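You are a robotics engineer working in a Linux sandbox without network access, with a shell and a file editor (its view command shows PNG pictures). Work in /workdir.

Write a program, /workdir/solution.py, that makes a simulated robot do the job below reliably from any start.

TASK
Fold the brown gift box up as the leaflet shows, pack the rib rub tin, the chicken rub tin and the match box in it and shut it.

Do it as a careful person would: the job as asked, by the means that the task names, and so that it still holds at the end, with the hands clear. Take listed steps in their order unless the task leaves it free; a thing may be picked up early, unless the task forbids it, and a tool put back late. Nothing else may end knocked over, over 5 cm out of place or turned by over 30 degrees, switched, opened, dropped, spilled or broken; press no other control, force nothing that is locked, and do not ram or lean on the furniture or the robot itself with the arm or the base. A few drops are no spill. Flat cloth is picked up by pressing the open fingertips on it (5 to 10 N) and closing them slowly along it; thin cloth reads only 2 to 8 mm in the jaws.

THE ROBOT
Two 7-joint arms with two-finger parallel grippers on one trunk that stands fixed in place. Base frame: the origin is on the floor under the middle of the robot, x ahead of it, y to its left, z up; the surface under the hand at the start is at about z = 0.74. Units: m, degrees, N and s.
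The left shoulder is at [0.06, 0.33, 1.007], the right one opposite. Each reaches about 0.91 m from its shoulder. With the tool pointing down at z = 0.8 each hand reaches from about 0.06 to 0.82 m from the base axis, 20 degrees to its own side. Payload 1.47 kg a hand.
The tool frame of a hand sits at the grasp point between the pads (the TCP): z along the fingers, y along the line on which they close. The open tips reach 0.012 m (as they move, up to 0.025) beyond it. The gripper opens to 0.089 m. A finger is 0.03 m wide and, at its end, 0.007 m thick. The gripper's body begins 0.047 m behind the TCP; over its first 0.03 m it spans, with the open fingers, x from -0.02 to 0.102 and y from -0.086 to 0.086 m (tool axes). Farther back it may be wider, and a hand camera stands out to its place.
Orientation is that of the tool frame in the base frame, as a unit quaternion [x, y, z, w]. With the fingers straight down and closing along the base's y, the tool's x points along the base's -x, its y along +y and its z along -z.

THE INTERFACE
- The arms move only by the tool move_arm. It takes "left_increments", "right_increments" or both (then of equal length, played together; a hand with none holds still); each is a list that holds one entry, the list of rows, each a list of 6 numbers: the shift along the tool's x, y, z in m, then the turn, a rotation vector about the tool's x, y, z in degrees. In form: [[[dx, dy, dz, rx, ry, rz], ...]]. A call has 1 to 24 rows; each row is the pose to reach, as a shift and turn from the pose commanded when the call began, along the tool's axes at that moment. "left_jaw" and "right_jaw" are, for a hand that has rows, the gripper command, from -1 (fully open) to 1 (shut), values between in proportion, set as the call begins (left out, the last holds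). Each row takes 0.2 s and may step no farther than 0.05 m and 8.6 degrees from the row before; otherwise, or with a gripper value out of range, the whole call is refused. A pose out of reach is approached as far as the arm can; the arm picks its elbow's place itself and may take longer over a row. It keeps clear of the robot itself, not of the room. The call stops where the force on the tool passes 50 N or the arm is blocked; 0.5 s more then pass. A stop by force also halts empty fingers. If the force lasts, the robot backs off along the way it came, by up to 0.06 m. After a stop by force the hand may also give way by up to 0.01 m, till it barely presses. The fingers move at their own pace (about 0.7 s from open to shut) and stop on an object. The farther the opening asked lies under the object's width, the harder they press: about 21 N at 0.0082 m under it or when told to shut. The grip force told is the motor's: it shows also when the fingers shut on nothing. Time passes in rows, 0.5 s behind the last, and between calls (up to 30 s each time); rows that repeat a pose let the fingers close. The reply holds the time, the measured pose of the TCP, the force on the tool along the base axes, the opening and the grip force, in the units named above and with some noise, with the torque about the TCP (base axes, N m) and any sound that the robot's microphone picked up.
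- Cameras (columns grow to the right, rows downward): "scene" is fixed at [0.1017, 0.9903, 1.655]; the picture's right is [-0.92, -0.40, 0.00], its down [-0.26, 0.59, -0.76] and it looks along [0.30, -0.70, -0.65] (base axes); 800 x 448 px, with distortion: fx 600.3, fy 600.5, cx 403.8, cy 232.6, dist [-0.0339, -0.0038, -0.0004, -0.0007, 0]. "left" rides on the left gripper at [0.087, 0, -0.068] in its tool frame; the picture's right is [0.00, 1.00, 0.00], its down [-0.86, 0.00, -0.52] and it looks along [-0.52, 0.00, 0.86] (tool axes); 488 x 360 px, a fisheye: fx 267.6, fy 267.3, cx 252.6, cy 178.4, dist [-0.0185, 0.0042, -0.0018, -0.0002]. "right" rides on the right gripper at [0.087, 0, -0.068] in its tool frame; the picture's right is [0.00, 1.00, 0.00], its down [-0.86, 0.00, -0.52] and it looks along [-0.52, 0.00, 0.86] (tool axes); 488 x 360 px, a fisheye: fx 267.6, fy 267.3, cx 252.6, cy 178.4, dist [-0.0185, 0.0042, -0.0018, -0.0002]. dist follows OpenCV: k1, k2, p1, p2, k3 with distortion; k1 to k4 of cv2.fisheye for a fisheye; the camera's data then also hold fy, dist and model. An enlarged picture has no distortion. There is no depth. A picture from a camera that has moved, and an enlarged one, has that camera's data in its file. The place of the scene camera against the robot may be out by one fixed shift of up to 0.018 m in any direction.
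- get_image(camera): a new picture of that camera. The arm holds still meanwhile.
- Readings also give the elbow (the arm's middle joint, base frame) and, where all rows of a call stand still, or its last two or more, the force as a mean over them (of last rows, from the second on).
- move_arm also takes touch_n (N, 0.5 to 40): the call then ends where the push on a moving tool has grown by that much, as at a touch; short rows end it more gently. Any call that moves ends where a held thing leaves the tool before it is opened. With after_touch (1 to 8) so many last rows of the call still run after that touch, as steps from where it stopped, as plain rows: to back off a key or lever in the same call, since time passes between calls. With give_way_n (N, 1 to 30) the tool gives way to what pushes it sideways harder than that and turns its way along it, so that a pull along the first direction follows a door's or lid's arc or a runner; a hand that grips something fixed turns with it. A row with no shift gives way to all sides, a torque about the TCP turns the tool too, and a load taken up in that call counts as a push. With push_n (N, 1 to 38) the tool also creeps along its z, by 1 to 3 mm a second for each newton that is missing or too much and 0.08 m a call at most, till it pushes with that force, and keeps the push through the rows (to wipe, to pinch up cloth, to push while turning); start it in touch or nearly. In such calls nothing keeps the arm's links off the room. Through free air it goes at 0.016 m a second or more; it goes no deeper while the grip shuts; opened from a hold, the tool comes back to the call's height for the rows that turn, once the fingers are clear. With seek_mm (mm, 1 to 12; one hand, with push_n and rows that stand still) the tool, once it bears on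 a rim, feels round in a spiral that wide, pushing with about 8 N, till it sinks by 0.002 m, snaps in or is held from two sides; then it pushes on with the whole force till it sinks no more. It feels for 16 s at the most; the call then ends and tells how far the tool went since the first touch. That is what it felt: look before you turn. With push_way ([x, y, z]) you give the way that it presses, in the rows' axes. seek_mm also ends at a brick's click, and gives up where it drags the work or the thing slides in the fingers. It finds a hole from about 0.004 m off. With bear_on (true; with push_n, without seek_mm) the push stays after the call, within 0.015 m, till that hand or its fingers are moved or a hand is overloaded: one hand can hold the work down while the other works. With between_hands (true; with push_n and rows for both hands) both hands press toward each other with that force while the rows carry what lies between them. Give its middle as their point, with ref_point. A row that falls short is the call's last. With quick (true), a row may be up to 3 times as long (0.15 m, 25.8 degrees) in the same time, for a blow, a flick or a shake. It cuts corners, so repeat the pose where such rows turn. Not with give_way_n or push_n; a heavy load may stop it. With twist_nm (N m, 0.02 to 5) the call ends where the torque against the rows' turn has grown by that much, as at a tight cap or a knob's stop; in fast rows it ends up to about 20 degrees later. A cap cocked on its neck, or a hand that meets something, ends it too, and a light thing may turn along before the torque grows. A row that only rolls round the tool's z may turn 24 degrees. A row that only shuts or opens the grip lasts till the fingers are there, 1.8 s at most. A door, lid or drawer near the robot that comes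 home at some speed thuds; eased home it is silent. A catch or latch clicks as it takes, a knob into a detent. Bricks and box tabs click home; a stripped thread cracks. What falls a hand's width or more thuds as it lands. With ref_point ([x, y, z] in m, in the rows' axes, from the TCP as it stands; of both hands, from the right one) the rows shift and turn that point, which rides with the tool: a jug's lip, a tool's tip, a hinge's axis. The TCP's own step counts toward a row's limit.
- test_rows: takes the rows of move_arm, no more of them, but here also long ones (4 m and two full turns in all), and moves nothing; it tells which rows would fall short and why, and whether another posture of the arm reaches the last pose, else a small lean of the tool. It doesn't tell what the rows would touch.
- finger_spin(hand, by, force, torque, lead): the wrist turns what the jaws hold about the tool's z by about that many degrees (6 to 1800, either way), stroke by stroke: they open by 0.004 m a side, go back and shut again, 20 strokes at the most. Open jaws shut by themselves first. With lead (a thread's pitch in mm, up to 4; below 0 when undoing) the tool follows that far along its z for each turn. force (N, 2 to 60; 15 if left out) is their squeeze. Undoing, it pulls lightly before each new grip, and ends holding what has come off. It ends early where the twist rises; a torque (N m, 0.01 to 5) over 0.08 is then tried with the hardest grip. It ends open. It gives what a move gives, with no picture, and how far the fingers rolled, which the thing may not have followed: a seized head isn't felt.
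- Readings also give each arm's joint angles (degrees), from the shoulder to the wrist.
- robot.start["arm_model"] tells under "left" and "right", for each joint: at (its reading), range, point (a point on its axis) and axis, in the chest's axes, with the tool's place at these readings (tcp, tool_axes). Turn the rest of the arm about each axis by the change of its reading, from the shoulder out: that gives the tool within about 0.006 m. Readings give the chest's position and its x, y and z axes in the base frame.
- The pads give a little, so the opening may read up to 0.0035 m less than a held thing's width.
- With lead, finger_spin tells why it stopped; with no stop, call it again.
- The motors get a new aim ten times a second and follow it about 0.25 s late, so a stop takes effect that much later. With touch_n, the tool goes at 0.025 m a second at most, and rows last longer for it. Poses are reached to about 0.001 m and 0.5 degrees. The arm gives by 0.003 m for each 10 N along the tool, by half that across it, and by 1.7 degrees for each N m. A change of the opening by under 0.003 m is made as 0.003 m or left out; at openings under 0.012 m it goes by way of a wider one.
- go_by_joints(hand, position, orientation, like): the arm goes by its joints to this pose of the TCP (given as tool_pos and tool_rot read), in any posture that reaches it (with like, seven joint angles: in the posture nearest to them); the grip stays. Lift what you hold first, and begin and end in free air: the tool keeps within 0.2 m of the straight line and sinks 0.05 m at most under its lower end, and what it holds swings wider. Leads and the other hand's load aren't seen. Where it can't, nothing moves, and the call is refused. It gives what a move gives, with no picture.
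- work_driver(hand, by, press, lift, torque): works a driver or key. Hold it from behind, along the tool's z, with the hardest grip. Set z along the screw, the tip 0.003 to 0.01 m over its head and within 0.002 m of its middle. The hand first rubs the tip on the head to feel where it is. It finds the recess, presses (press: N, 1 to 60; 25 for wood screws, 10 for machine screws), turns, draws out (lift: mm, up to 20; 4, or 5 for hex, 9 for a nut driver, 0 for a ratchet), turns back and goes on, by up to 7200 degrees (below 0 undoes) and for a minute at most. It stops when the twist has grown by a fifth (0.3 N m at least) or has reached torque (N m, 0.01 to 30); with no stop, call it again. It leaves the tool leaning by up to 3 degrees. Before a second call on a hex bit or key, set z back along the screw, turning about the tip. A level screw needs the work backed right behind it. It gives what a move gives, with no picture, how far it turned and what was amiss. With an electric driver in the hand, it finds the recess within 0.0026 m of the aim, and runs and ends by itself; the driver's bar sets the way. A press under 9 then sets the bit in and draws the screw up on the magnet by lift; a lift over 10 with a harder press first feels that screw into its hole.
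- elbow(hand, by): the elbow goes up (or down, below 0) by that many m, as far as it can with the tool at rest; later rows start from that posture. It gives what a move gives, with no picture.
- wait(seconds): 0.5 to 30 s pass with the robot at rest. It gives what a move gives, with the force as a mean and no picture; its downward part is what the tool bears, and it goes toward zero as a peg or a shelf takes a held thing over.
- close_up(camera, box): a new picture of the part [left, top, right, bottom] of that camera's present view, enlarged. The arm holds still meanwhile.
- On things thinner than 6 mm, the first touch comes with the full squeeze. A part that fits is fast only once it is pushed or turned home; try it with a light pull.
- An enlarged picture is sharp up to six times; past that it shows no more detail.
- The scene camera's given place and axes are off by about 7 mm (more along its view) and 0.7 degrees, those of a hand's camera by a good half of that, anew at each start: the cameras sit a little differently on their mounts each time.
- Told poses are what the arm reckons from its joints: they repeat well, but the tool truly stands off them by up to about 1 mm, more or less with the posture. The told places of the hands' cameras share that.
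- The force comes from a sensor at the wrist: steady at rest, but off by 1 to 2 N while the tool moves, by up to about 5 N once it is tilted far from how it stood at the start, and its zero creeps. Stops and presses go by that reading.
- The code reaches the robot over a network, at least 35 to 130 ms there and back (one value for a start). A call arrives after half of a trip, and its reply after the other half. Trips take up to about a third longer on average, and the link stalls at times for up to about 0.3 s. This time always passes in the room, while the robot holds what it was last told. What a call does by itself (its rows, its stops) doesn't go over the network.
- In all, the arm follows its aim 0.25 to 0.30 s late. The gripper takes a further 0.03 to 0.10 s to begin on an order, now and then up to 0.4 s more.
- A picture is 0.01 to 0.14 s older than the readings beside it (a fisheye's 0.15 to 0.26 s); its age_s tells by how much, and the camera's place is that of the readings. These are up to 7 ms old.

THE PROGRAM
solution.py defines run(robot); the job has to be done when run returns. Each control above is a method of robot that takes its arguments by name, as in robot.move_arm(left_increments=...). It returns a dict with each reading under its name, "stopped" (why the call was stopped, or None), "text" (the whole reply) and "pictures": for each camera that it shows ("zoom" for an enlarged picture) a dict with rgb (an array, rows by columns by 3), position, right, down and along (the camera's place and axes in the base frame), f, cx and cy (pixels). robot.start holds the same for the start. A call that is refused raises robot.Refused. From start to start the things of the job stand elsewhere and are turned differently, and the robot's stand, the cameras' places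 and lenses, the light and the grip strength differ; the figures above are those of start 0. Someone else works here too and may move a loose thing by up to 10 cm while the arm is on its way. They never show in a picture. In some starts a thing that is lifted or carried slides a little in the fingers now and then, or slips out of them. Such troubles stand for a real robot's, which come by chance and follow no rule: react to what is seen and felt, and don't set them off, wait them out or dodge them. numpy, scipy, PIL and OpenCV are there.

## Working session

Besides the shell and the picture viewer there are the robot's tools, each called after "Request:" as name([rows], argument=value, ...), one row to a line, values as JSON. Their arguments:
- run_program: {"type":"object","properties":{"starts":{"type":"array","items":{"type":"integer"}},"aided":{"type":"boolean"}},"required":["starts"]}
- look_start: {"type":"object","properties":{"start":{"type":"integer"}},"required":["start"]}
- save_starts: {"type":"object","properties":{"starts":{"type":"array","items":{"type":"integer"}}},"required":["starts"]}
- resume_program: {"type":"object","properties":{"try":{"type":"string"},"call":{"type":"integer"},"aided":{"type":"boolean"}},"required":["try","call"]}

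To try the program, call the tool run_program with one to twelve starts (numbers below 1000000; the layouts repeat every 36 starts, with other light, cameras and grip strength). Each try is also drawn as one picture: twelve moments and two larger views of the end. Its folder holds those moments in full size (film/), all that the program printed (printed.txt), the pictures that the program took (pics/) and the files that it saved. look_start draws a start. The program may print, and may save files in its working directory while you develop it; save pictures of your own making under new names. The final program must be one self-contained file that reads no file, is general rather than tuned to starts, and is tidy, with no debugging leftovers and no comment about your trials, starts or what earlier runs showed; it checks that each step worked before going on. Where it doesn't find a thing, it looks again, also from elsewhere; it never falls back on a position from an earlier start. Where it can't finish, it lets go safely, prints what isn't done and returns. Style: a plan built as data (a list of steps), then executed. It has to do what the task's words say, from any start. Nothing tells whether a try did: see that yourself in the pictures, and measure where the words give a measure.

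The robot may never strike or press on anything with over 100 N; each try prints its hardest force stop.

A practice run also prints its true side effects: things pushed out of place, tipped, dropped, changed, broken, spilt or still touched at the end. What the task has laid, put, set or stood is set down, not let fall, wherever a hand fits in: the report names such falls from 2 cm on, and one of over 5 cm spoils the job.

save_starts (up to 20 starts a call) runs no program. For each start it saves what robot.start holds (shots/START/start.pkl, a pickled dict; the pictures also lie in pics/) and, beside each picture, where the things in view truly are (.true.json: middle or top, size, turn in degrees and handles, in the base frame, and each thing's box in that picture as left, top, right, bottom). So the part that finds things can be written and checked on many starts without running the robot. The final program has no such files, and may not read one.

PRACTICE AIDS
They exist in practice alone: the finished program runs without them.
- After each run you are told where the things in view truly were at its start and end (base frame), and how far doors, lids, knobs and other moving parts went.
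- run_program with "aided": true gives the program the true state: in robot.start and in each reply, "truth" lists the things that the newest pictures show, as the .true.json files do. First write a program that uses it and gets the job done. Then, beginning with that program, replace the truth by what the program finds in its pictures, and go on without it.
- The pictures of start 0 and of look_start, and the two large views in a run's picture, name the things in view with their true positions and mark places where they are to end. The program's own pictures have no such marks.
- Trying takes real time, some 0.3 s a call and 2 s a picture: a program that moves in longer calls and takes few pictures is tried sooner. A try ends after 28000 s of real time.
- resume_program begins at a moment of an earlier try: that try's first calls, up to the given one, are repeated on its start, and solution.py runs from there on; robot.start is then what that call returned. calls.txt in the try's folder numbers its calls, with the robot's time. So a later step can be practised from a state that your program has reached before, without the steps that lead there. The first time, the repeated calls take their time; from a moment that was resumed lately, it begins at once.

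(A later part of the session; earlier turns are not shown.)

```bash
cd /workdir; wc -l src/*.py; cat src/p5_job.py
```

```text
  110 src/p1_base.py
  142 src/p2_model.py
  281 src/p3_see.py
  153 src/p4_arms.py
  755 src/p5_job.py
 1441 total


# ---------------------------------------------------------------- the job

SQUARE = -90  # the box's yaw when its front wall faces the robot
PINCHED = 0.0032  # the opening of jaws that are shut on the card
WALL = 0.0095  # that of jaws shut on a finished side wall
REACH = 0.67  # how far from its shoulder a hand grips from above with ease
STROKES = 16
RISING = [{'back': angle} for angle in range(0, 90, 15)]
SHUTTING = [{'lid': lid, 'flap': flap}
            for lid, flap in ((5, 55), (25, 60), (45, 65), (56, 100), (65, 60), (68, 105), (80, 55), (85, 95))]
# Edges by which the blank can be pushed round anticlockwise: the place, the way out, and what it turns about.
HANDLES = np.array([((222, -62), (0, -1), (-115, 65)), ((-222, 62), (0, 1), (115, 65)),
                    ((92, 298), (1, 0), (0, -44)), ((-167, -98), (-1, 0), (0, 235)),
                    ((160, 218), (1, 0), (-35, -64)), ((120, -136), (0, -1), (-145, 104))])
# A fingertip's way and pressure, how the blank will lie meanwhile, and the least and the greatest x that it covers.
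Stroke = namedtuple('Stroke', 'spots force stations span', defaults=[None])
Load = namedtuple('Load', 'hand rest')  # a hand that carries an item, and where it could set it down


def on_front(box):
    return box.pinch('front', 72, -111.5, (0, 1), (-1, 0))


def on_wing(box):
    return box.pinch('left wing', -132, 210, (1, 0), (0, -1))


def on_flap(box, hand):
    return box.pinch('flap', SIDE[hand] * 68, 305, (-SIDE[hand], -0.47), (0, -1))


def over_side(box, hand, x, z, lean, opening=0.0):
    """The pose with the inner finger's pad ending at this place by a side wall, the hand leaning outward."""
    k = SIDE[hand]
    R = rot(box.V(0, 1, 0), k * lean) @ rot(box.V(1, 0, 0), 3) @ pointing(-UP, box.V(0, 1, 0))
    return pad(box.P(k * x, -42, z + 2.5), R, opening, box.V(-k, 0, 0))


def turning(box, angle):
    """The strokes in which a fingertip, sliding on the table, pushes the blank round by one of its edges."""
    for place, outward, pivot in HANDLES * (np.sign(angle), 1):
        stations = [box.swung((*pivot, 0), UP, angle * t) for t in np.linspace(0, 1, 7)]
        normals = [station.V(*outward, 0) for station in stations]
        spots = [station.P(*place, 0) + normal * (np.abs(normal) @ (0.005, 0.015, 0))
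                 for station, normal in zip(stations, normals)]
        span = np.percentile([station.rim()[0][:, 0] for station in stations], (0, 100))
        yield Stroke(np.array([spots[0] + normals[0] * 0.008, *spots]), 3, stations, span)


def dragging(box, shift):
    """The stroke in which a fingertip pressed on the blank drags it; the blank follows by half of the way."""
    shift = shift * min(1, 0.11 / np.linalg.norm(shift))
    first = box.P(0, 30, 0) - shift / 2
    return Stroke(np.array([first, first + 2 * shift + unit(shift) * 0.002]), 12,
                  [box.moved(shift * t) for t in np.linspace(0, 1, 5)])


def nearer_hand(points):
    return 'left' if np.mean(points[..., 1]) > 0 else 'right'


def outward_lean(spots):
    return np.interp(spots[:, 0].max(), [0.58, 0.72], [0, 22])


def shoulder(hand):
    return np.array([0.06, -SIDE[hand] * 0.33, 1.007])


def reach(hand, point):
    return np.linalg.norm((point - shoulder(hand))[..., :2], axis=-1)


class Job:
    """What is known of the things on the table, and all that is done with them."""

    def __init__(self, robot):
        self.arms = Arms(robot)
        self.edge = None
        self.box = BLANK
        self.items = {}
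        self.held = None
        self.load = None
        self.views, self.looked = [], None

    @property
    def bench(self):
        """The box as it is now, at the place where both arms can work on it."""
        return self.box.laid((max(0.495, self.edge + 0.1), 0), SQUARE)

    # ------------------------------------------------------------ looking

    def watch_post(self, hand):
        """Where a hand is out of the way and its camera sees the box."""
        k = SIDE[hand]
        return Pose(self.bench.P(k * 258, -20, 367), rot((1, 0, 0), k * 15) @ down(-k * 90))

    def stand_by(self, *hands):
        for hand in hands:
            if not self.arms.aim[hand].near(self.watch_post(hand), 0.005, 2):
                self.arms.go(hand, self.watch_post(hand), 'watch')

    def look_round(self):
        """Pictures in all directions from high above the table."""
        def above(hand, turn):
            return Pose(np.array([0.47, -SIDE[hand] * 0.2, TABLE + 0.34]), down(180 - SIDE[hand] * turn))

        arms = self.arms
        arms.move({hand: [Pose(above(hand, 0).p, arms.aim[hand].R)] for hand in HANDS}, dict.fromkeys(HANDS, WIDE), free=True)
        for hand in HANDS:
            arms.go(hand, above(hand, 0), 'survey')
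        views = arms.views()
        for turn in (0, 90, 180):
            arms.move({hand: [above(hand, turn + 22.5 * i) for i in range(1, 5)] for hand in HANDS}, turn=23)
            views += arms.views()
        return views

    def survey(self):
        views = self.look_round()
        found = fit(views, find_blank(views, find_edge(views)), 'card', calibrate=True)
        require(found.sound(300), 'the flat box is not in view')
        self.box, self.edge = found.thing, find_edge(views)
        for name in ITEMS:
            self.items[name] = find_item(views, name, GRID[..., 0] > self.edge)
            require(self.items[name], f'the {name} is not in view')

    def pictures(self):
        """Pictures from both hands: new ones, unless nothing has happened since the last."""
        if self.looked is not self.arms.reply:
            self.views = self.arms.views()
            self.looked = self.arms.reply
        return self.views

    def look(self, *ways):
        """Finds the box anew; `ways` are other ways in which it may be folded by now."""
        found = find_box(self.pictures(), self.box, ways, self.edge)
        require(found, 'the box is not in view')
        self.box = found
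        return found

    def search_box(self, ways):
        """With both hands free: finds the box, from other places too if need be."""
        found = find_box(self.pictures(), self.box, ways, self.edge)
        if not found:
            found = find_box(self.look_round(), self.box, ways, self.edge)
            self.stand_by(*HANDS)
        require(found, 'the box is not in view')
        self.box = found

    def confirm_fold(self, plate, angle):
        """Checks by looking that a plate has left the place where it stood unfolded."""
        self.box = self.box.bent({plate: angle})
        folded = self.look()
        if left_behind(self.pictures(), folded.bent({plate: 0}), folded, self.edge):
            self.box = folded.bent({plate: 0})
            raise Failed(f'the {plate} did not fold')

    # ------------------------------------------------------------ holding and letting go

    def draw_back(self, *hands):
        """Lets go with these hands and takes them away."""
        arms = self.arms
        away = {hand: arms.aim[hand].back(0.08) for hand in hands if arms.aim[hand].p[2] < TABLE + 0.3}
        jaws = {hand: arms.opening(hand) + 0.028 for hand in away if 0.001 < arms.opening(hand) < 0.08}
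        if jaws:
            arms.grip(jaws)
        if away:
            arms.move({hand: [pose, pose.shifted([0, -SIDE[hand] * np.clip(0.25 + SIDE[hand] * pose.p[1], 0, 0.15), 0.06])]
                       for hand, pose in away.items()}, free=True)
        self.stand_by(*hands)

    def carried(self, hand, box):
        """The pose of a hand that holds the box, if the box is to lie like this."""
        turn, (p, R) = box.R @ self.box.R.T, self.arms.aim[hand]
        return Pose(box.c + turn @ (p - self.box.c), turn @ R)

    def strayed(self, distance, angle):
        box, bench = self.box, self.bench
        return box.angle('back') > 45 and not Pose(box.c, box.R).near(Pose(bench.c, bench.R), distance, angle)

    def slide_home(self, hand):
        """Slides the box with the hand that holds it back to its place, if it has strayed."""
        self.look()
        if self.strayed(0.012, 3):
            self.arms.move({hand: [self.carried(hand, self.bench)]}, step=0.012, turn=3)
            self.box = self.bench

    def take_hold(self, hand, pose, posture, what):
        """A hand comes from outside and above, and pinches the card; the other one then lets go."""
        arms = self.arms
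        arms.go(hand, pose.back(0.11).shifted([0, -SIDE[hand] * 0.1 * abs(pose.R[2, 2]), 0.04]), posture)
        arms.move({hand: [pose.back(0.06), pose]}, {hand: 0.045}, step=0.03, free=True)
        arms.grip({hand: 0})
        arms.has(hand, PINCHED, 0.0012, what)
        self.draw_back(OTHER[hand])

    def hold_front(self):
        self.take_hold('right', on_front(self.look()), 'front', 'the front wall')
        self.slide_home('right')

    def hold_flap(self, hand):
        self.take_hold(hand, on_flap(self.look(), hand), 'flap', 'the tuck flap')

    def hold_ears(self):
        """The left hand pinches both left ears and presses them on the floor, which keeps both walls upright."""
        arms = self.arms
        self.hold(Job.hold_front)
        box = self.look().bent({'left front ear': 90, 'left back ear': 90})
        R = rot(box.V(1, 0, 0), 1) @ pointing(-UP, box.V(0, -1, 0))

        def on_ear(wall, along):
            return tip(box.bent(back=wall).P(-104.8 - along, 70.6, on='left back ear'), R, PINCHED)

        def front(wall):
            return on_front(box.bent(front=wall))

        # The back wall is set upright by its ear alone first, so that the two ears come close enough together.
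        lean = min(box.angle('back'), 86)
        first = on_ear(lean, 52)
        arms.go('left', first.shifted(box.V(-0.01, -0.02, 0.15)), 'ears')
        arms.move({'left': [first.shifted(UP * 0.07), first]}, {'left': 0.055}, step=0.03, free=True)
        arms.grip({'left': 0})
        arms.has('left', PINCHED, 0.0012, 'the back ear')
        arms.move({'left': [on_ear(a, 52) for a in [*steps(lean, 90, 4), 90, 90]]})
        arms.move({'left': [on_ear(90, 52)] * 3 + [on_ear(80, 66.5)], 'right': [front(80)]}, {'left': 0.04}, step=0.008)
        arms.grip({'left': 0})
        arms.has('left', PINCHED, 0.0012, 'the ears')
        arms.move({'left': [on_ear(a, 66.5) for a in (83, 86, 88, 90)], 'right': [front(a) for a in (83, 86, 88, 90)]})
        last = on_ear(90, 66.5)
        short = np.clip(arms.pose('left').p[2] - last.p[2], 0, 0.005)
        arms.move({'left': [last.shifted(-UP * short)] * 2 + [last.shifted(UP * 0.001)] * 2})
        self.box = box.bent(front=90, back=90)
        self.draw_back('right')
        box = self.look()
        require(min(box.angle('front'), box.angle('back')) > 83, 'the walls did not come upright')

    def hold_side(self, hand):
        """A hand pinches a finished side wall."""
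        arms = self.arms
        if arms.aim[hand].p[2] > TABLE + 0.1:
            box = self.look()
            arms.go(hand, over_side(box, hand, 110, 150, 0, 0.04), 'side')
            arms.move({hand: [over_side(box, hand, 85, 110, 0, 0.04), over_side(box, hand, 85, 40, 0, 0.04)]},
                      {hand: 0.04}, step=0.02, free=True)
        arms.move({hand: [over_side(self.box, hand, 100, 40, 0, WALL)] * 3}, {hand: 0})
        arms.has(hand, WALL, 0.002, 'the side wall')
        self.draw_back(OTHER[hand])
        self.slide_home(hand)

    def stand_free(self, *ways):
        """Both hands let go and stand by, and the box is at its place."""
        self.draw_back(*HANDS)
        self.search_box(ways)
        if self.strayed(0.035, 8) and self.box.angle('lid') < 20:
            self.hold_front()
            self.draw_back('right')

    def hold(self, how, *details):
        """Sees to it that the box is held in this way."""
        if self.held != (how, *details):
            how(self, *details)
            self.held = (how, *details)

    def recover(self, ways):
        """After a mishap: what is still carried is set down, and the hands let go."""
        load, self.load, self.held = self.load, None, None
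        if load and load.hand in self.arms.holding:
            self.put_back(*load)
        self.arms.holding.clear()
        if self.edge is not None:
            self.stand_free(*ways)

    # ------------------------------------------------------------ bringing the blank to the table's edge

    def leeway(self, spots, span):
        """By how much a finger stays on the table and in reach, and the blank between the robot and the leaflet."""
        hand, x = nearer_hand(spots), spots[:, 0] - self.edge
        wrist = reach(hand, spots - (0.24 * sin(outward_lean(spots)), 0, 0))
        return min(x.min() - 0.025, 0.45 - x.max(), 0.1 - (SIDE[hand] * spots[:, 1]).max(),
                   wrist.min() - 0.31, REACH - wrist.max(), span[0] - max(0.145, self.edge - 0.13),
                   self.edge + 0.51 - span[1])

    def best_turn(self, box, goal):
        """The stroke that turns the blank on best, or the drag that has to come before it."""
        turn, options = wrap(goal.yaw - box.yaw), []
        for angle in {np.clip(turn, -limit, limit) for limit in (15, 30, 50)}:
            wanted = goal.P(0, 55) if angle == turn else np.array([max(self.edge + 0.16, 0.425), 0.02, TABLE])
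            for stroke, (x, y) in product(turning(box, angle), product(np.linspace(-0.12, 0.12, 9).round(3), repeat=2)):
                shift = np.array([x, y, 0])
                if self.leeway(stroke.spots + shift, stroke.span + x) > 0.008 * shift.any():
                    astray = np.linalg.norm(stroke.stations[-1].P(0, 55) + shift - wanted) + np.hypot(x, y)
                    options.append((abs(angle) / 25 - 0.6 * shift.any() - astray / 0.15, shift, stroke))
        require(options, 'there is no room to turn the blank')
        _, shift, stroke = max(options, key=lambda option: option[0])
        return dragging(box, shift) if shift.any() else stroke

    def next_stroke(self, box):
        """The stroke that comes next on the blank's way; None once its front wall sticks out over the table's edge."""
        least, most = 0.009, min(0.045, self.edge - 0.2)
        place = self.edge + 0.1395 - (least + most) / 2, np.interp(self.edge, [0.2, 0.38], [0.12, 0.06])
        goal = box.laid(place, SQUARE)
        if abs(wrap(SQUARE - box.yaw)) > 4.5:
            return self.best_turn(box, goal)
        shift = goal.P(72, -139.5) - box.P(72, -139.5)
        return dragging(box, shift) if (np.abs(shift[:2]) > ((most - least) / 2, 0.025)).any() else None

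    def stroke(self, spots, force):
        arms, hand = self.arms, nearer_hand(spots)
        first = tip(spots[0], rot((0, -1, 0), outward_lean(spots)) @ down(-SIDE[hand] * 90))
        arms.move({hand: [first.shifted(UP * 0.06)]}, {hand: 0}, free=True)
        arms.move({hand: [first.shifted(UP * 0.007)]}, step=0.02)
< truncated lines 321-483 >
...item anew with one hand's camera; gives whether it is in view."""
        near = np.linalg.norm(GRID - self.items[name].c, axis=-1) < 0.22
        found = find_item(self.arms.views([hand]), name, near)
        self.items[name] = found or self.items[name]
        return found is not None

    def search_item(self, name):
        found = find_item(self.look_round(), name, GRID[..., 0] > self.edge)
        require(found, f'the {name} is not in view')
        self.items[name] = found
        self.stand_by(*HANDS)

    def pull_nearer(self, name, hand):
        """Drags an item that lies too far off for a grip from above, with the fingertips on its top."""
        arms, outward = self.arms, unit((self.items[name].c - shoulder(hand)) * (1, 1, 0))
        R = pointing(outward * sin(30) - UP * cos(30), -outward)

        def on_top(height):
            return tip(self.items[name].c + UP * (ITEMS[name].height / 1000 + height) - outward * 0.012, R)

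        arms.go(hand, on_top(0.13), 'reach')
        if self.see_item(hand, name):
            pull = -outward * (reach(hand, self.items[name].c) - REACH + 0.05)
            arms.move({hand: [on_top(0.04), on_top(0.012)]}, {hand: 0}, step=0.025, free=True)
            arms.press(hand, [arms.aim[hand]] * 6, 7)
            arms.press(hand, [arms.aim[hand].shifted(pull * t) for t in steps(0, 1, 0.06)], 7)
            arms.move({hand: [arms.aim[hand].shifted(UP * 0.13)]}, step=0.03, free=True)
            self.items[name] = self.items[name].moved(pull * 0.8)
        if not self.see_item(hand, name):
            self.search_item(name)

    def reach_for(self, name):
        """Brings the nearer hand over an item and makes sure that it lies there; gives that hand."""
        for _ in range(6):
            place = self.items[name].c
            hand = nearer_hand(place)
            if reach(hand, place) > REACH:
                self.pull_nearer(name, hand)
                continue
            self.arms.go(hand, self.grasp(name, hand).shifted(UP * 0.13), 'pick')
            if not self.see_item(hand, name):
                self.search_item(name)
            elif np.linalg.norm(self.items[name].c - place) < 0.03:
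                return hand
        raise Failed(f'the {name} cannot be reached')

    def take(self, name):
        """Shuts a hand on an item; gives that hand."""
        arms, width = self.arms, ITEMS[name].width / 1000
        hand = self.reach_for(name)
        pose = self.grasp(name, hand)
        if pose.gap(arms.aim[hand])[1] > 90:
            arms.go(hand, pose.shifted(UP * 0.13), 'pick')
        arms.move({hand: [pose.shifted(UP * 0.1), pose.shifted(UP * 0.025)]}, {hand: width + 0.026}, free=True)
        require(not arms.move({hand: [pose]}, touch_n=6), f'a finger came down on the {name}')
        arms.grip({hand: 0})
        arms.has(hand, width, 0.004, f'the {name}')
        self.load = Load(hand, pose)
        return hand

    def set_down(self, hand, pose):
        """Lowers what a hand holds till it rests, and opens the jaws just enough."""
        arms = self.arms
        arms.move({hand: [pose.shifted(-UP * 0.005)]}, step=0.006, touch_n=4)
        require(arms.pose(hand).p[2] < pose.p[2] + 0.018, 'something is in the way')
        self.load = None
        arms.move({hand: [arms.aim[hand]]}, {hand: arms.opening(hand) + 0.006}, free=True)
        arms.move({hand: [pose.shifted(UP * 0.022)]}, free=True)

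    def put_back(self, hand, pose):
        """Takes what a hand holds high over everything to a place on the table and sets it down."""
        aim, high = self.arms.aim[hand], pose.shifted(UP * 0.11)
        self.arms.move({hand: [aim.shifted(UP * (high.p[2] - aim.p[2])), high]})
        self.set_down(hand, pose)

    def room_needed(self):
        """The cells of the table that the blank sweeps on its way, and that the fingers need beside it."""
        box, stations = self.box, [self.bench.moved((0, y, 0)) for y in (-0.055, 0.055)]
        for _ in range(STROKES):
            if stroke := self.next_stroke(box):
                stations += stroke.stations[1:] + [block(30, 30, 1).laid(stroke.spots[0], 0)]
                box = stroke.stations[-1]
        stations += [box.laid((box.c + self.bench.c) / 2, SQUARE)]
        return np.any([footprint(station, 0.02) for station in stations], axis=0)

    def make_room(self):
        """Sets aside the items that lie where the blank has to pass."""
        needed = self.room_needed()
        for name in sorted(ITEMS, key=lambda name: -abs(self.items[name].c[1])):
            if (footprint(self.items[name]) & needed).any():
                self.set_aside(name, self.free_spot(name, needed))

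    def free_spot(self, name, needed):
        x, y = GRID[..., 0] - self.edge, np.abs(GRID[..., 1])
        free = (clearance(needed) > 0.07) & (x > 0.085) & (x < 0.36) & (y < 0.5) & (GRID[..., 0] < REACH)
        for other in set(ITEMS) - {name}:
            free &= clearance(footprint(self.items[other])) > 0.085
        require(free.any(), f'there is no free place for the {name}')
        return GRID[free][np.linalg.norm(GRID[free] - self.items[name].c, axis=1).argmin()]

    def set_aside(self, name, spot):
        arms, hand = self.arms, self.take(name)
        grasp, shift = arms.aim[hand], spot - self.items[name].c
        arms.move({hand: [grasp.shifted(UP * 0.035), grasp.shifted(shift + UP * 0.035), grasp.shifted(shift + UP * 0.015)]})
        self.set_down(hand, grasp.shifted(shift))
        self.items[name] = self.items[name].moved(shift)
        arms.move({hand: [grasp.shifted(shift + UP * 0.15)]})

    def in_box(self, x, y, z, opening=0.0):
        """The pose with the fingertips at this place and the jaws closing along the box."""
        return tip(self.box.P(x, y, z), pointing(-UP, self.box.V(0, -1, 0)) @ rot((0, 1, 0), -3), opening)

    def put_in(self, name, place):
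        """Carries an item low over the table to the box, looks how it sits in the jaws, and sets it down inside."""
        arms, width = self.arms, ITEMS[name].width / 1000
        hand = self.take(name)
        k, grasp = SIDE[hand], arms.aim[hand]
        lifted, beside = grasp.shifted(UP * 0.03), self.in_box(k * 215, -8, 36, width)
        turn = k * (k * (bearing(beside.R) - bearing(grasp.R)) % 360)
        way = [Pose(lifted.p + (beside.p - lifted.p) * t, rot(UP, turn * t) @ grasp.R) for t in steps(0, 1, 0.25)]
        arms.move({hand: [lifted, *way]})
        self.load = Load(hand, beside.shifted(-UP * 0.03))
        self.items[name] = item = self.items[name].carried(grasp, arms.aim[hand])

        self.look()
        seen = fit_item([view for view in self.pictures() if view.hand == hand], item)
        ahead = ((seen.thing if seen.sound(12) else item).c - arms.aim[hand].p) @ arms.aim[hand].R[:, 0] * 1000
        require(-32 < ahead < 4, f'the {name} has slid in the jaws')
        arms.move({hand: [beside.shifted(UP * 0.065), self.in_box(place, 4 + ahead, 101, width)]})
        self.set_down(hand, self.in_box(place, 4 + ahead, 9, width))
        return hand

    def push_along(self, hand, name, place, end):
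        """The shut fingers push an item in the box from one place toward an end wall."""
        way = np.sign(end)
        behind = way * (ITEMS[name].width / 2 + 12.3)
        first, last = place - behind - way * 5, end - behind
        self.arms.move({hand: [self.in_box(first, 1, 30)] * 2}, {hand: 0})
        require(not self.arms.move({hand: [self.in_box(first, 1, 6)]}, touch_n=6), f'a finger came down on the {name}')
        self.arms.move({hand: [self.in_box(last, 1, 6), self.in_box(last - way * 4, 1, 20)]}, step=0.01)

    def pack(self, name, place, end):
        """Sets an item down in the box at `place`, where the gripper fits in, and pushes it along to `end`."""
        arms = self.arms
        seen = find_packed(self.pictures(), name, self.look())
        if seen is None:
            hand, x = self.put_in(name, place), place
        else:
            hand, x = 'left' if end < 0 else 'right', seen[0]
            arms.go(hand, self.in_box(0, -8, 140), 'ears')
        if end != place and (end - x) * np.sign(end) > 5:
            self.push_along(hand, name, x, end)
        arms.move({hand: [arms.aim[hand].shifted(UP * 0.09), self.in_box(SIDE[hand] * 150, -8, 140)]})
        self.stand_by(hand)
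        seen = find_packed(self.pictures(), name, self.look())
        require(seen is not None, f'the {name} is not in the box')
        require(end == place or (end - seen[0]) * np.sign(end) < 8, f'the {name} is not at its end of the box')

    # ------------------------------------------------------------ shutting

    def crease_flap(self):
        arms, box = self.arms, self.box
        self.box = box.bent(flap=58)
        arms.move({'left': [on_flap(box.bent(flap=a), 'left') for a in steps(box.angle('flap'), 122, 8)]})
        arms.move({'left': [on_flap(box.bent(flap=a), 'left') for a in steps(122, 58, 8)]})

    def fold_wing(self, hand):
        """One finger pushes a wing round, then the jaws squeeze it flat on the lid; it springs back to a right angle."""
        arms, box, k, wing = self.arms, self.look(), SIDE[hand], f'{hand} wing'
        R = pointing(box.V(-k, 0, 0, 'lid'), box.V(0, -1, 0, 'lid'))

        def behind(angle, gap=0):
            point = box.bent({wing: angle}).P(k * 139, 208, -3.2 * abs(cos(angle)) - gap, wing)
            return pad(point, R, 0.085, box.V(0, 0, 1, 'lid'), 0.0032)

        start, flat = behind(0, 14), tip(box.P(k * 62, 208, CARD, 'lid'), R, 0.006)
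        arms.go(hand, start.back(0.11).shifted(box.V(0, -0.05, 0.03)), 'lid')
        arms.move({hand: [start.back(0.04), start]}, {hand: 0.085}, free=True)
        arms.move({hand: list(map(behind, np.linspace(0, 125, 10)))})
        arms.move({hand: [flat] * 4}, {hand: 0.012})
        arms.move({hand: [flat] * 3 + [behind(a, 3) for a in (120, 105, 90, 75)] + [behind(75, 3).back(0.07)]},
                  {hand: 0.085}, free=True)
        self.draw_back(hand)
        self.confirm_fold(wing, 88)

    def tuck(self):
        """The left hand leads the lid down by its flap and the flap in behind the front wall; the right one backs the box."""
        arms, box = self.arms, self.look()
        R, front = pointing(-UP, box.V(-1, 0, 0)), box.V(0, -1, 0)

        def behind(lid, flap, along, gap=0):
            bent = box.bent(lid=lid, flap=flap)
            gap += 3.2 * abs(R[:, 1] @ bent.V(0, 0, 1, 'flap'))
            return pad(bent.P(-15, 269 + along, -gap, 'flap'), R, 0.085, front, 0.0032)

        stop = tip(box.P(-15, 83, 62), pointing(box.V(-0.7, -0.45, -0.55), box.V(0, 1, 0)))
        first = box.angle('lid'), box.angle('flap'), 36
        arms.go('right', stop.shifted(box.V(0.12, 0.03, 0.05)), 'backstop')
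        arms.move({'right': [stop.shifted(box.V(0, 0.015, 0)), stop]}, {'right': 0}, free=True)
        arms.go('left', behind(*first, 25).shifted(box.V(-0.1, 0, 0.04)), 'tuck')
        arms.move({'left': [behind(*first, 25)]}, {'left': 0.085})
        keys = [first] + [(max(lid, first[0]), flap, 36) for lid, flap in ((25, 85), (45, 108), (58, 118)) if flap > first[1]]
        arms.move({'left': [behind(*key) for key in tween(keys, [5] * 3)]})
        # The front finger now keeps the flap inside, while the rear one pushes the lid down.
        pressing = (-47, 96), (-48, 89), (-53, 86), (-62, 84), (-73, 82), (-73, 79)
        arms.move({'left': [pad(box.P(-15, y, z), R, 0.085, front) for y, z in pressing]}, step=0.004)
        arms.move({'left': [arms.aim['left'].shifted(UP * 0.1)],
                   'right': [stop.shifted(box.V(0, 0.02, 0)), stop.shifted(box.V(0.14, 0.03, 0.06))]}, free=True)
        self.stand_by(*HANDS)
        self.box = box.bent(lid=75, flap=100)
        box = self.look(*SHUTTING)
        require(box.angle('lid') > 63 and box.angle('flap') > 80, 'the flap did not go in')

    def press_lid(self):
        arms, box = self.arms, self.look()

        def at(z):
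            return tip(box.P(0, -48, z), pointing(-UP, box.V(-1, 0, 0)))

        arms.go('left', at(180), 'tuck')
        arms.move({'left': [at(150)] * 3 + [at(135)]}, {'left': 0})
        arms.move({'left': [at(73.5)]}, step=0.005, touch_n=18)
        short = arms.pose('left').p[2] - at(76).p[2]
        self.draw_back('left')
        self.box = box.bent(lid=90, flap=90)
        require(short < 0.004, 'something keeps the lid up')
        require(self.look(*SHUTTING).angle('lid') > 80, 'the lid did not stay shut')


# A step: what it does, by which action, how the box is held for it, and how the box may be folded if it fails.
Step = namedtuple('Step', 'what action details hold ways', defaults=((), None, ()))
FREE, FRONT, EARS = (Job.stand_free,), (Job.hold_front,), (Job.hold_ears,)

PLAN = [
    Step('find the box and the things to pack', Job.survey),
    Step("bring the blank to the table's edge", Job.bring_to_edge),
    Step('raise the front wall', Job.raise_front),
    Step('raise the back wall', Job.raise_back, hold=FRONT, ways=RISING),
    Step('fold the left back ear in', Job.fold_ear, ('left', 'back'), FRONT),
    Step('fold the left front ear in', Job.fold_ear, ('left', 'front'), FRONT),
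    Step('fold the right front ear in', Job.fold_ear, ('right', 'front'), EARS),
    Step('fold the right back ear in', Job.fold_ear, ('right', 'back'), EARS),
    Step('roll the right side wall in', Job.roll_side, ('right',), EARS),
    Step('roll the left side wall in', Job.roll_side, ('left',), (Job.hold_side, 'right')),
    Step('pack the match box', Job.pack, ('match box', -30, -66), FREE),
    Step('pack the rib rub tin', Job.pack, ('rib rub tin', 26, 62), FREE),
    Step('pack the chicken rub tin', Job.pack, ('chicken rub tin', -4, -4), FREE),
    Step('crease the tuck flap', Job.crease_flap, hold=(Job.hold_flap, 'left')),
    Step("fold the lid's right wing", Job.fold_wing, ('right',), (Job.hold_flap, 'left')),
    Step("fold the lid's left wing", Job.fold_wing, ('left',), (Job.hold_flap, 'right')),
    Step('tuck the flap in', Job.tuck, hold=FREE, ways=SHUTTING),
    Step('press the lid shut', Job.press_lid),
]
TRIES = 3


def carry_out(job, step):
    """Does one step, anew if it goes wrong; gives whether it is done."""
    for _ in range(TRIES):
        try:
            if step.hold:
                job.hold(*step.hold)
            step.action(job, *step.details)
            return True
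        except Failed as trouble:
            print(f'Could not {step.what}: {trouble}.')
            try:
                job.recover(step.ways)
            except Failed as worse:
                print(f'Could not draw the hands back: {worse}.')
    return False


def run(robot):
    job = Job(robot)
    for number, step in enumerate(PLAN):
        if not carry_out(job, step):
            print('Not done:', '; '.join(left.what for left in PLAN[number:]) + '.')
            return
    print('The box is folded, packed and shut.')
```

```bash
cd /workdir; cat src/p4_arms.py; cat src/p1_base.py
```

```text
# ---------------------------------------------------------------- moving

# The joint angles near which an arm begins a piece of work, so that it stays within its ranges.
POSTURES = {
    'survey': (0, -20, 0, 110, 0, 70, -150),
    'watch': (0, -10, 0, 110, 20, 70, 110),
    'hook': (35, 0, 35, 150, -60, 35, 30),
    'front': (30, 0, 20, 135, -20, 35, -30),
    'wing': (-20, 30, 10, 110, 70, 80, 120),
    'back ear': (0, 34, -16, 100, 66, 92, 150),
    'front ear': (-20, 10, 10, 130, 70, 80, 0),
    'ears': (-15, 12, 42, 115, -10, 55, -145),
    'side': (0, 10, 0, 130, 50, 60, 20),
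    'pick': (0, 0, 0, 120, 0, 60, -30),
    'reach': (0, 40, 0, 70, 0, 90, -150),
    'flap': (-15, 25, 10, 105, 65, 85, 10),
    'lid': (-25, 45, 22, 96, 72, 83, 46),
    'tuck': (10, 0, 10, 100, 0, 70, 120),
    'backstop': (-20, 30, 10, 100, 70, 80, -60),
}
GIVE = 0.00045  # m by which an arm yields for each newton


def paced(start, ways, step, turn):
    """Rows, each a pose for every moving hand, that lead from the start along the ways in small steps."""
    rows, last = [], start
    for i in range(max(map(len, ways.values()))):
        goal = {hand: way[min(i, len(way) - 1)] for hand, way in ways.items()}
        gaps = np.array([last[hand].gap(goal[hand]) for hand in ways])
        count = max(1, int(np.ceil((gaps / (step, turn)).max() - 1e-3)))
        rows += [{hand: last[hand].toward(goal[hand], j / count) for hand in ways} for j in range(1, count + 1)]
        last = goal
    return rows


def increment(start, pose):
    turn = Rotation.from_matrix(start.R.T @ pose.R).as_rotvec(degrees=True)
    return (start.R.T @ (pose.p - start.p)).tolist() + turn.tolist()


class Arms:
    """Both arms, moved by poses in the room. After every call it checks that they still hold what they should."""

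    def __init__(self, robot):
        self.robot, self.reply = robot, robot.start
        self.aim = {hand: self.pose(hand) for hand in HANDS}
        self.unsure = set(HANDS)
        self.holding = {}
        self.clicks = 0
        self.mounts = {hand: np.zeros(6) for hand in HANDS}

    def pose(self, hand):
        place, turn = self.reply[f'{hand}_tool_pos'], self.reply[f'{hand}_tool_rot']
        return Pose(np.array(place, float), Rotation.from_quat(turn).as_matrix())

    def opening(self, hand):
        return self.reply[f'{hand}_opening']

    def force(self, hand):
        return np.array(self.reply.get(f'{hand}_mean force', self.reply[f'{hand}_contact_force']))

    def call(self, control, **arguments):
        try:
            self.reply = getattr(self.robot, control)(**arguments)
        except self.robot.Refused as refusal:
            raise Failed(f'the robot refused a move ({refusal})') from None
        self.clicks += self.reply['text'].count('click')
        return self.reply['stopped']

    def check_holds(self):
        for hand, width in list(self.holding.items()):
            if self.opening(hand) < width / 2:
                del self.holding[hand]
                raise Failed(f'the {hand} hand lost its hold')

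    def reached(self, row, distance, angle):
        """Whether the hands stand at these poses, but for what they yield to the force on them."""
        return all(self.pose(hand).near(pose.shifted(self.force(hand) * GIVE), distance, angle)
                   for hand, pose in row.items())

    def play(self, rows, jaws, **options):
        """One call of move_arm; gives why it was stopped, if it was."""
        for hand in rows[0]:
            options[f'{hand}_increments'] = [[increment(self.aim[hand], row[hand]) for row in rows]]
            if hand in jaws:
                options[f'{hand}_jaw'] = float(np.clip(1 - 2 * jaws[hand] / WIDE, -1, 1))
                self.holding.pop(hand, None)
        stopped = self.call('move_arm', **options)
        if not (stopped or 'push_n' in options or self.reached(rows[-1], 0.015, 6)):
            stopped = 'at the end of its reach'
        for hand, pose in rows[-1].items():
            self.aim[hand] = self.pose(hand) if stopped else pose
            if stopped or not self.reached({hand: pose}, 0.004, 2):
                self.unsure.add(hand)
        self.check_holds()
        require(not stopped or 'left the tool' in stopped or 'as was asked' in stopped, f'the arm was {stopped}')
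        return stopped

    def move(self, ways, jaws=(), step=0.045, turn=8.4, free=False, **options):
        """Leads hands along lists of poses; gives whether a touch ended that. `free` ways end in free air."""
        rows = paced(self.aim, ways, step, turn)
        for _ in range(8):
            stopped = self.play(rows[:24], jaws, **options)
            if stopped and 'as was asked' in stopped:
                return True
            rows, jaws = rows[int(stopped.split()[3]) - 1 if stopped else 24:], ()
            if not rows:
                break
            rows = paced(self.aim, {hand: [row[hand] for row in rows] for hand in ways}, step, turn)
        require(not rows, 'a move did not come to its end')
        if free:
            self.aim.update({hand: self.pose(hand) for hand in self.unsure & set(ways)})
            self.unsure -= set(ways)
        return False

    def press(self, hand, way, force, **options):
        """Leads a hand along a way while it pushes straight down."""
        downward = (self.aim[hand].R.T @ -UP).tolist()
        self.play(paced(self.aim, {hand: way}, 0.045, 8.4), (), push_n=force, push_way=downward, **options)
        sunk = self.pose(hand).p - self.force(hand) * GIVE - self.aim[hand].p
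        self.aim[hand] = self.aim[hand].shifted(UP * sunk[2])
        self.unsure.add(hand)

    def bear_down(self, hand, force):
        """Presses a hand down and keeps that up, without dragging sideways at what lies under it."""
        self.press(hand, [self.aim[hand]] * 8, force)
        eased = self.aim[hand].shifted(self.force(hand) * (1, 1, 0) * GIVE)
        self.press(hand, [eased] * 4, force, bear_on=True)

    def go(self, hand, pose, posture):
        """Brings a hand through free air to a pose, with the arm in one of the postures."""
        stopped = self.call('go_by_joints', hand=hand, position=pose.p.tolist(), like=list(POSTURES[posture]),
                            orientation=Rotation.from_matrix(pose.R).as_quat().tolist())
        self.aim[hand] = self.pose(hand) if stopped else pose
        self.unsure.discard(hand)
        require(not stopped, f'the arm was {stopped}')

    def grip(self, jaws):
        self.move({hand: [self.aim[hand]] for hand in jaws}, jaws)

    def has(self, hand, width, leeway, what):
        """Checks by the opening that the shut jaws are on the thing meant, and keeps an eye on that from now on."""
        require(abs(self.opening(hand) - width) <= leeway, f'the {hand} hand did not get hold of {what}')
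        self.holding[hand] = width

    def wait(self, seconds):
        self.call('wait', seconds=seconds)

    def views(self, hands=HANDS):
        self.wait(0.5)
        return [View(hand, self.robot.get_image(camera=hand)['pictures'][hand], self.mounts[hand]) for hand in hands]
"""Folds the gift box as its leaflet shows, packs the two tins and the match box in it and shuts it.

The work is the list PLAN at the end of this file. Places in the room are in metres in the robot's
base frame; places on the box are in millimetres in the frame of its floor; angles are in degrees.
"""
from collections import namedtuple
from itertools import product

import cv2
import numpy as np
from scipy.spatial.transform import Rotation

TABLE = 0.74
UP = np.array([0.0, 0.0, 1.0])
HANDS = ('left', 'right')
SIDE = {'left': -1, 'right': 1}
OTHER = {'left': 'right', 'right': 'left'}
WIDE = 0.0889


class Failed(Exception):
    """A step did not come out as it should."""


def require(condition, otherwise):
    if not condition:
        raise Failed(otherwise)


# ---------------------------------------------------------------- geometry

def sin(angle):
    return np.sin(np.radians(angle))


def cos(angle):
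    return np.cos(np.radians(angle))


def wrap(angle, period=360):
    return (angle + period / 2) % period - period / 2


def unit(vector):
    vector = np.asarray(vector, float)
    return vector / np.linalg.norm(vector)


def rot(axis, angle):
    return cv2.Rodrigues(unit(axis) * np.radians(angle))[0]


def pointing(z, x):
    """The tool's axes with the fingers along z and the camera on the side of x."""
    z = unit(z)
    x = unit(x - z * (z @ x))
    return np.column_stack([x, np.cross(z, x), z])


def down(angle):
    """Fingers straight down, the camera at this bearing from them."""
    return pointing(-UP, np.array([cos(angle), sin(angle), 0]))


def bearing(R):
    """Which way a frame's x axis points, seen from above."""
    return np.degrees(np.arctan2(R[1, 0], R[0, 0]))


def steps(first, last, size):
    return np.linspace(first, last, int(np.ceil(abs(last - first) / size)) + 1)[1:]


def tween(keys, counts):
    """Values that lead from key to key, so many of them for each stretch."""
    keys = np.array(keys, float)
    return [a + (b - a) * i / n for a, b, n in zip(keys, keys[1:], counts) for i in range(1, n + 1)]


class Pose(namedtuple('Pose', 'p R')):
    """Place and axes of a tool."""

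    def shifted(self, by):
        return Pose(self.p + np.asarray(by), self.R)

    def back(self, by):
        return self.shifted(-by * self.R[:, 2])

    def toward(self, other, share):
        turn = Rotation.from_matrix(self.R.T @ other.R).as_rotvec()
        return Pose(self.p + (other.p - self.p) * share, self.R @ cv2.Rodrigues(turn * share)[0])

    def gap(self, other):
        turn = Rotation.from_matrix(self.R.T @ other.R).magnitude()
        return np.linalg.norm(other.p - self.p), np.degrees(turn)

    def near(self, other, distance, angle):
        return np.less(self.gap(other), (distance, angle)).all()


def tip(point, R, opening=0.0, aside=0.0):
    """The pose that puts the fingertips' middle, or a spot aside of it along tool y, at a point."""
    swing = (opening / 2 - 0.009) / 0.055
    beyond = 0.055 * np.sqrt(1 - swing ** 2) - 0.0299
    return Pose(point - R @ np.array([0, aside, beyond]), R)


def pad(point, R, opening, way, behind=0.0):
    """The pose that puts the pad's end of the finger lying toward `way` at a point."""
    return tip(point, R, opening, np.sign(R[:, 1] @ way) * (opening / 2 + behind))
```

```bash
cd /workdir; sed -n 318,490p src/p5_job.py
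```

```text
        arms.move({hand: [self.watch_post(hand)]})

    def bring_to_edge(self):
        """Turns and drags the blank till its front wall sticks out over the table's edge."""
        for _ in range(STROKES):
            self.make_room()
            self.stand_by(*HANDS)
            stroke = self.next_stroke(self.look())
            if not stroke:
                return
            self.stroke(stroke.spots, stroke.force)
            self.box = stroke.stations[-1]
            self.look()
        raise Failed('the blank does not follow the finger')

    # ------------------------------------------------------------ folding

    def raise_front(self):
        """The left hand holds the floor down; the right one hooks the front wall from below and creases it."""
        arms = self.arms
        if self.box.angle('front') > 35:
            self.hold(Job.hold_front)
        else:
            self.bring_to_edge()
            self.hook_front()
        box = self.box
        nearer = np.array([min(0, 0.48 - box.c[0]), 0, -0.002])
        self.box, self.held = box.bent(front=71), (Job.hold_front,)
        arms.move({'right': [on_front(box.bent(front=a)).shifted(nearer * np.clip((a - 71) / 30, 0, 1))
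                             for a in [*steps(box.angle('front'), 143, 7), 143, 143, *steps(143, 71, 8)]]})
        arms.grip({'right': 0.02})
        arms.move({'right': [on_front(self.look())]}, free=True)
        arms.grip({'right': 0})
        arms.has('right', PINCHED, 0.0012, 'the front wall')

    def hook_front(self):
        arms, box, opening = self.arms, self.box, 0.058
        pinch, out = on_front(box.bent(front=68)), box.V(0, -1, 0)

        def hook(angle, depth, gap):
            rim = box.bent(front=angle).P(72, -139.5, 0, 'front')
            return pad(rim + (pinch.R[:, 2] * depth + out * gap) / 1000, pinch.R, opening, out)

        def on_floor(z):
            return tip(box.P(-50, -5, z), rot(box.V(1, 0, 0), -10) @ pointing(-UP, box.V(0, 1, 0)), 0.08)

        arms.move({'left': [on_floor(60), on_floor(10)]}, {'left': 0.08})
        arms.bear_down('left', 20)
        below = hook(0, 13, 8)
        arms.go('right', below.shifted(box.V(0, 0.04, 0.12)), 'hook')
        arms.move({'right': [below.shifted(UP * 0.045), below]}, {'right': opening}, step=0.025)
        arms.move({'right': [hook(0, 13, 0), hook(0, 13, 0), hook(10, 13, -1.5), hook(25, 15, -1.5), pinch]}, step=0.007)
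        arms.grip({'right': 0})
        self.box = box.bent(front=68)
        self.draw_back('left')
        if arms.opening('right') < 0.001:
            self.box = box
        arms.has('right', PINCHED, 0.0012, 'the front wall')

    def raise_back(self):
        """The right hand tips the blank, so that the left one can pinch the lid's wing and bend the back wall by it."""
        arms, box, bench = self.arms, self.box, self.bench
        halfway = np.clip(0.44, self.edge + 0.09, self.edge + 0.15), box.c[1]

        def state(tilt, back, lid, front, way):
            place = [np.interp(way, [0, 0.5, 1], [box.c[i], halfway[i], bench.c[i]]) for i in (0, 1)]
            level = box.laid(place, box.yaw + wrap(SQUARE - box.yaw) * way)
            return level.bent(front=71 + front, back=back, lid=lid).swung((0, 0, 0), (0, 1, 0), tilt).grounded()

        def lead(keys, counts):
            states = [state(*key) for key in tween(keys, counts)]
            self.box = states[-1]
            arms.move({'left': list(map(on_wing, states)), 'right': list(map(on_front, states))})

        first = max(0, box.angle('back'))
        start, upright, creased = (13 * (first < 25), first, 0, 0, 0.5), (0, 85, 0, 0, 1), (0, 143, -13, -14, 1)
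        self.box = state(0, first, 0, 0, 0.5)
        arms.move({'right': [on_front(state(*key)) for key in tween([(0, first, 0, 0, 0), start], [6])]})
        wing = on_wing(state(*start))
        arms.go('left', wing.back(0.08).shifted(UP * 0.1), 'wing' if first < 45 else 'lid')
        arms.move({'left': [wing.back(0.06), wing]}, {'left': 0.05}, step=0.025)
        arms.grip({'left': 0})
        arms.has('left', PINCHED, 0.0012, "the lid's wing")
        rising = [key for key in [(11, 15, 6, 6, 0.5), (0, 50, 4, 6, 0.5)] if key[1] > first]
        lead([start, *rising, upright], [4, 7, 8][2 - len(rising):])
        lead([upright, creased], [9])
        arms.wait(11)
        lead([creased, upright], [9])
        self.box = self.box.bent(back=76)
        self.draw_back('left')

    def fold_ear(self, hand, wall):
        """The shut fingers push an ear round till it lies flat on its wall; it springs back to a right angle."""
        arms, box, ear = self.arms, self.look(), f'{hand} {wall} ear'
        k, out = SIDE[hand], 1 if wall == 'back' else -1
        slant, swing, roll = (25, 17, 0.3) if wall == 'back' else (35, 4, 0)
        along = pointing(box.V(-k * cos(slant), -out * sin(slant), 0, wall), box.V(0, out * roll, 1, wall))

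        def behind(angle, gap=0, height=24):
            R = rot(box.V(0, 1, 0, wall), -k * np.interp(angle, [90, 140], [0, swing])) @ along
            bent = box.bent({ear: angle})
            gap += np.abs(R.T @ bent.V(0, 0, 1, ear)) @ (16, 6.3, 0)
            return tip(bent.P(k * (146.8 - 8 * sin(angle)), out * (66.5 + height), -gap, ear), R)

        start, end = behind(0, 10, 38), behind(70, 4)
        arms.go(hand, start.back(0.07).shifted(UP * 0.11), f'{wall} ear')
        arms.move({hand: [start.back(0.06), start]}, {hand: 0}, free=True)
        arms.move({hand: [behind(0, 0, 32), *map(behind, np.linspace(15, 178, 12)), behind(178)]})
        arms.move({hand: [*(behind(a, 4) for a in steps(178, 70, 18)),
                          end.back(0.07).shifted(UP * 0.05), end.back(0.09).shifted(UP * 0.1)]})
        self.stand_by(hand)
        self.confirm_fold(ear, 89)

    def roll_side(self, hand):
        """Raises a side wall, rolls it over the ears into the box and presses its tabs into the floor's slots."""
        arms, box, k, holder = self.arms, self.look(), SIDE[hand], OTHER[hand]

        def finger(*place):
            return over_side(box, hand, *place)

        def tipped(angle):
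            return self.carried(holder, box.swung((-k * 108.2, 0, 0), (0, 1, 0), -k * angle))

        level, half, full = tipped(0), tipped(5), tipped(11)
        under = finger(238, 12, 50)
        outside = under.shifted(box.V(k * 0.06, 0, 0.004))
        arms.go(hand, outside.shifted(UP * 0.13), 'side')
        arms.move({hand: [outside.shifted(UP * 0.065), outside], holder: [half, full]}, {hand: 0})
        arms.move({hand: [under]}, step=0.02)
        arc = [finger(108.2 + r * cos(a) + 10 * sin(a), 1.4 + r * sin(a) - 14 * cos(a), lean)
               for a, r, lean in tween([(12, 130, 50), (92, 118, 35)], [11])]
        arms.move({hand: [under, under, *arc], holder: [half, level]})

        arms.clicks = 0
        over = [(92, 120, 33), (73, 104, 30), (62, 79, 30), (64, 58, 20), (66, 45, 12)]
        arms.move({hand: [finger(*place, 0.06) for place in over]}, {hand: 0.06}, step=0.012)
        arms.move({hand: [finger(74, 36, 5, 0.04), finger(74, 8, 0, 0.04)]}, {hand: 0.04}, step=0.01)
        for opening in (0.03, 0.02):
            arms.move({hand: [finger(111 - opening * 1000, 8, 0, opening)]}, {hand: opening})
        arms.move({hand: [finger(100, 8, 0, WALL)] * 3}, {hand: 0})
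        arms.has(hand, WALL, 0.002, 'the side wall')

        astride = finger(70, 14, 0, 0.07)
        arms.move({hand: [astride]}, {hand: 0.07})
        arms.press(hand, [astride] * 8, 15)
        arms.move({hand: [finger(70, 40, 0, 0.07)]}, free=True)
        require(arms.clicks >= 2, "the side wall's tabs did not click home")
        self.box = box.bent({f'{hand} {part}': 90 for part in ('outer', 'top', 'inner', 'front ear', 'back ear')})

    # ------------------------------------------------------------ the things that go into the box

    def grasp(self, name, hand):
        """The pose that holds an item by its long sides."""
        item, easiest = self.items[name], SIDE[hand] * 60
        R = down(easiest + wrap(item.yaw - easiest, 180))
        return tip(item.c + R[:, 0] * 0.012 + UP * 0.006, R @ rot((0, 1, 0), -3), ITEMS[name].width / 1000)

    def see_item(self, hand, name):
        """Finds an item anew with one hand's camera; gives whether it is in view."""
        near = np.linalg.norm(GRID - self.items[name].c, axis=-1) < 0.22
        found = find_item(self.arms.views([hand]), name, near)
        self.items[name] = found or self.items[name]
        return found is not None

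    def search_item(self, name):
        found = find_item(self.look_round(), name, GRID[..., 0] > self.edge)
        require(found, f'the {name} is not in view')
        self.items[name] = found
        self.stand_by(*HANDS)

    def pull_nearer(self, name, hand):
        """Drags an item that lies too far off for a grip from above, with the fingertips on its top."""
        arms, outward = self.arms, unit((self.items[name].c - shoulder(hand)) * (1, 1, 0))
```

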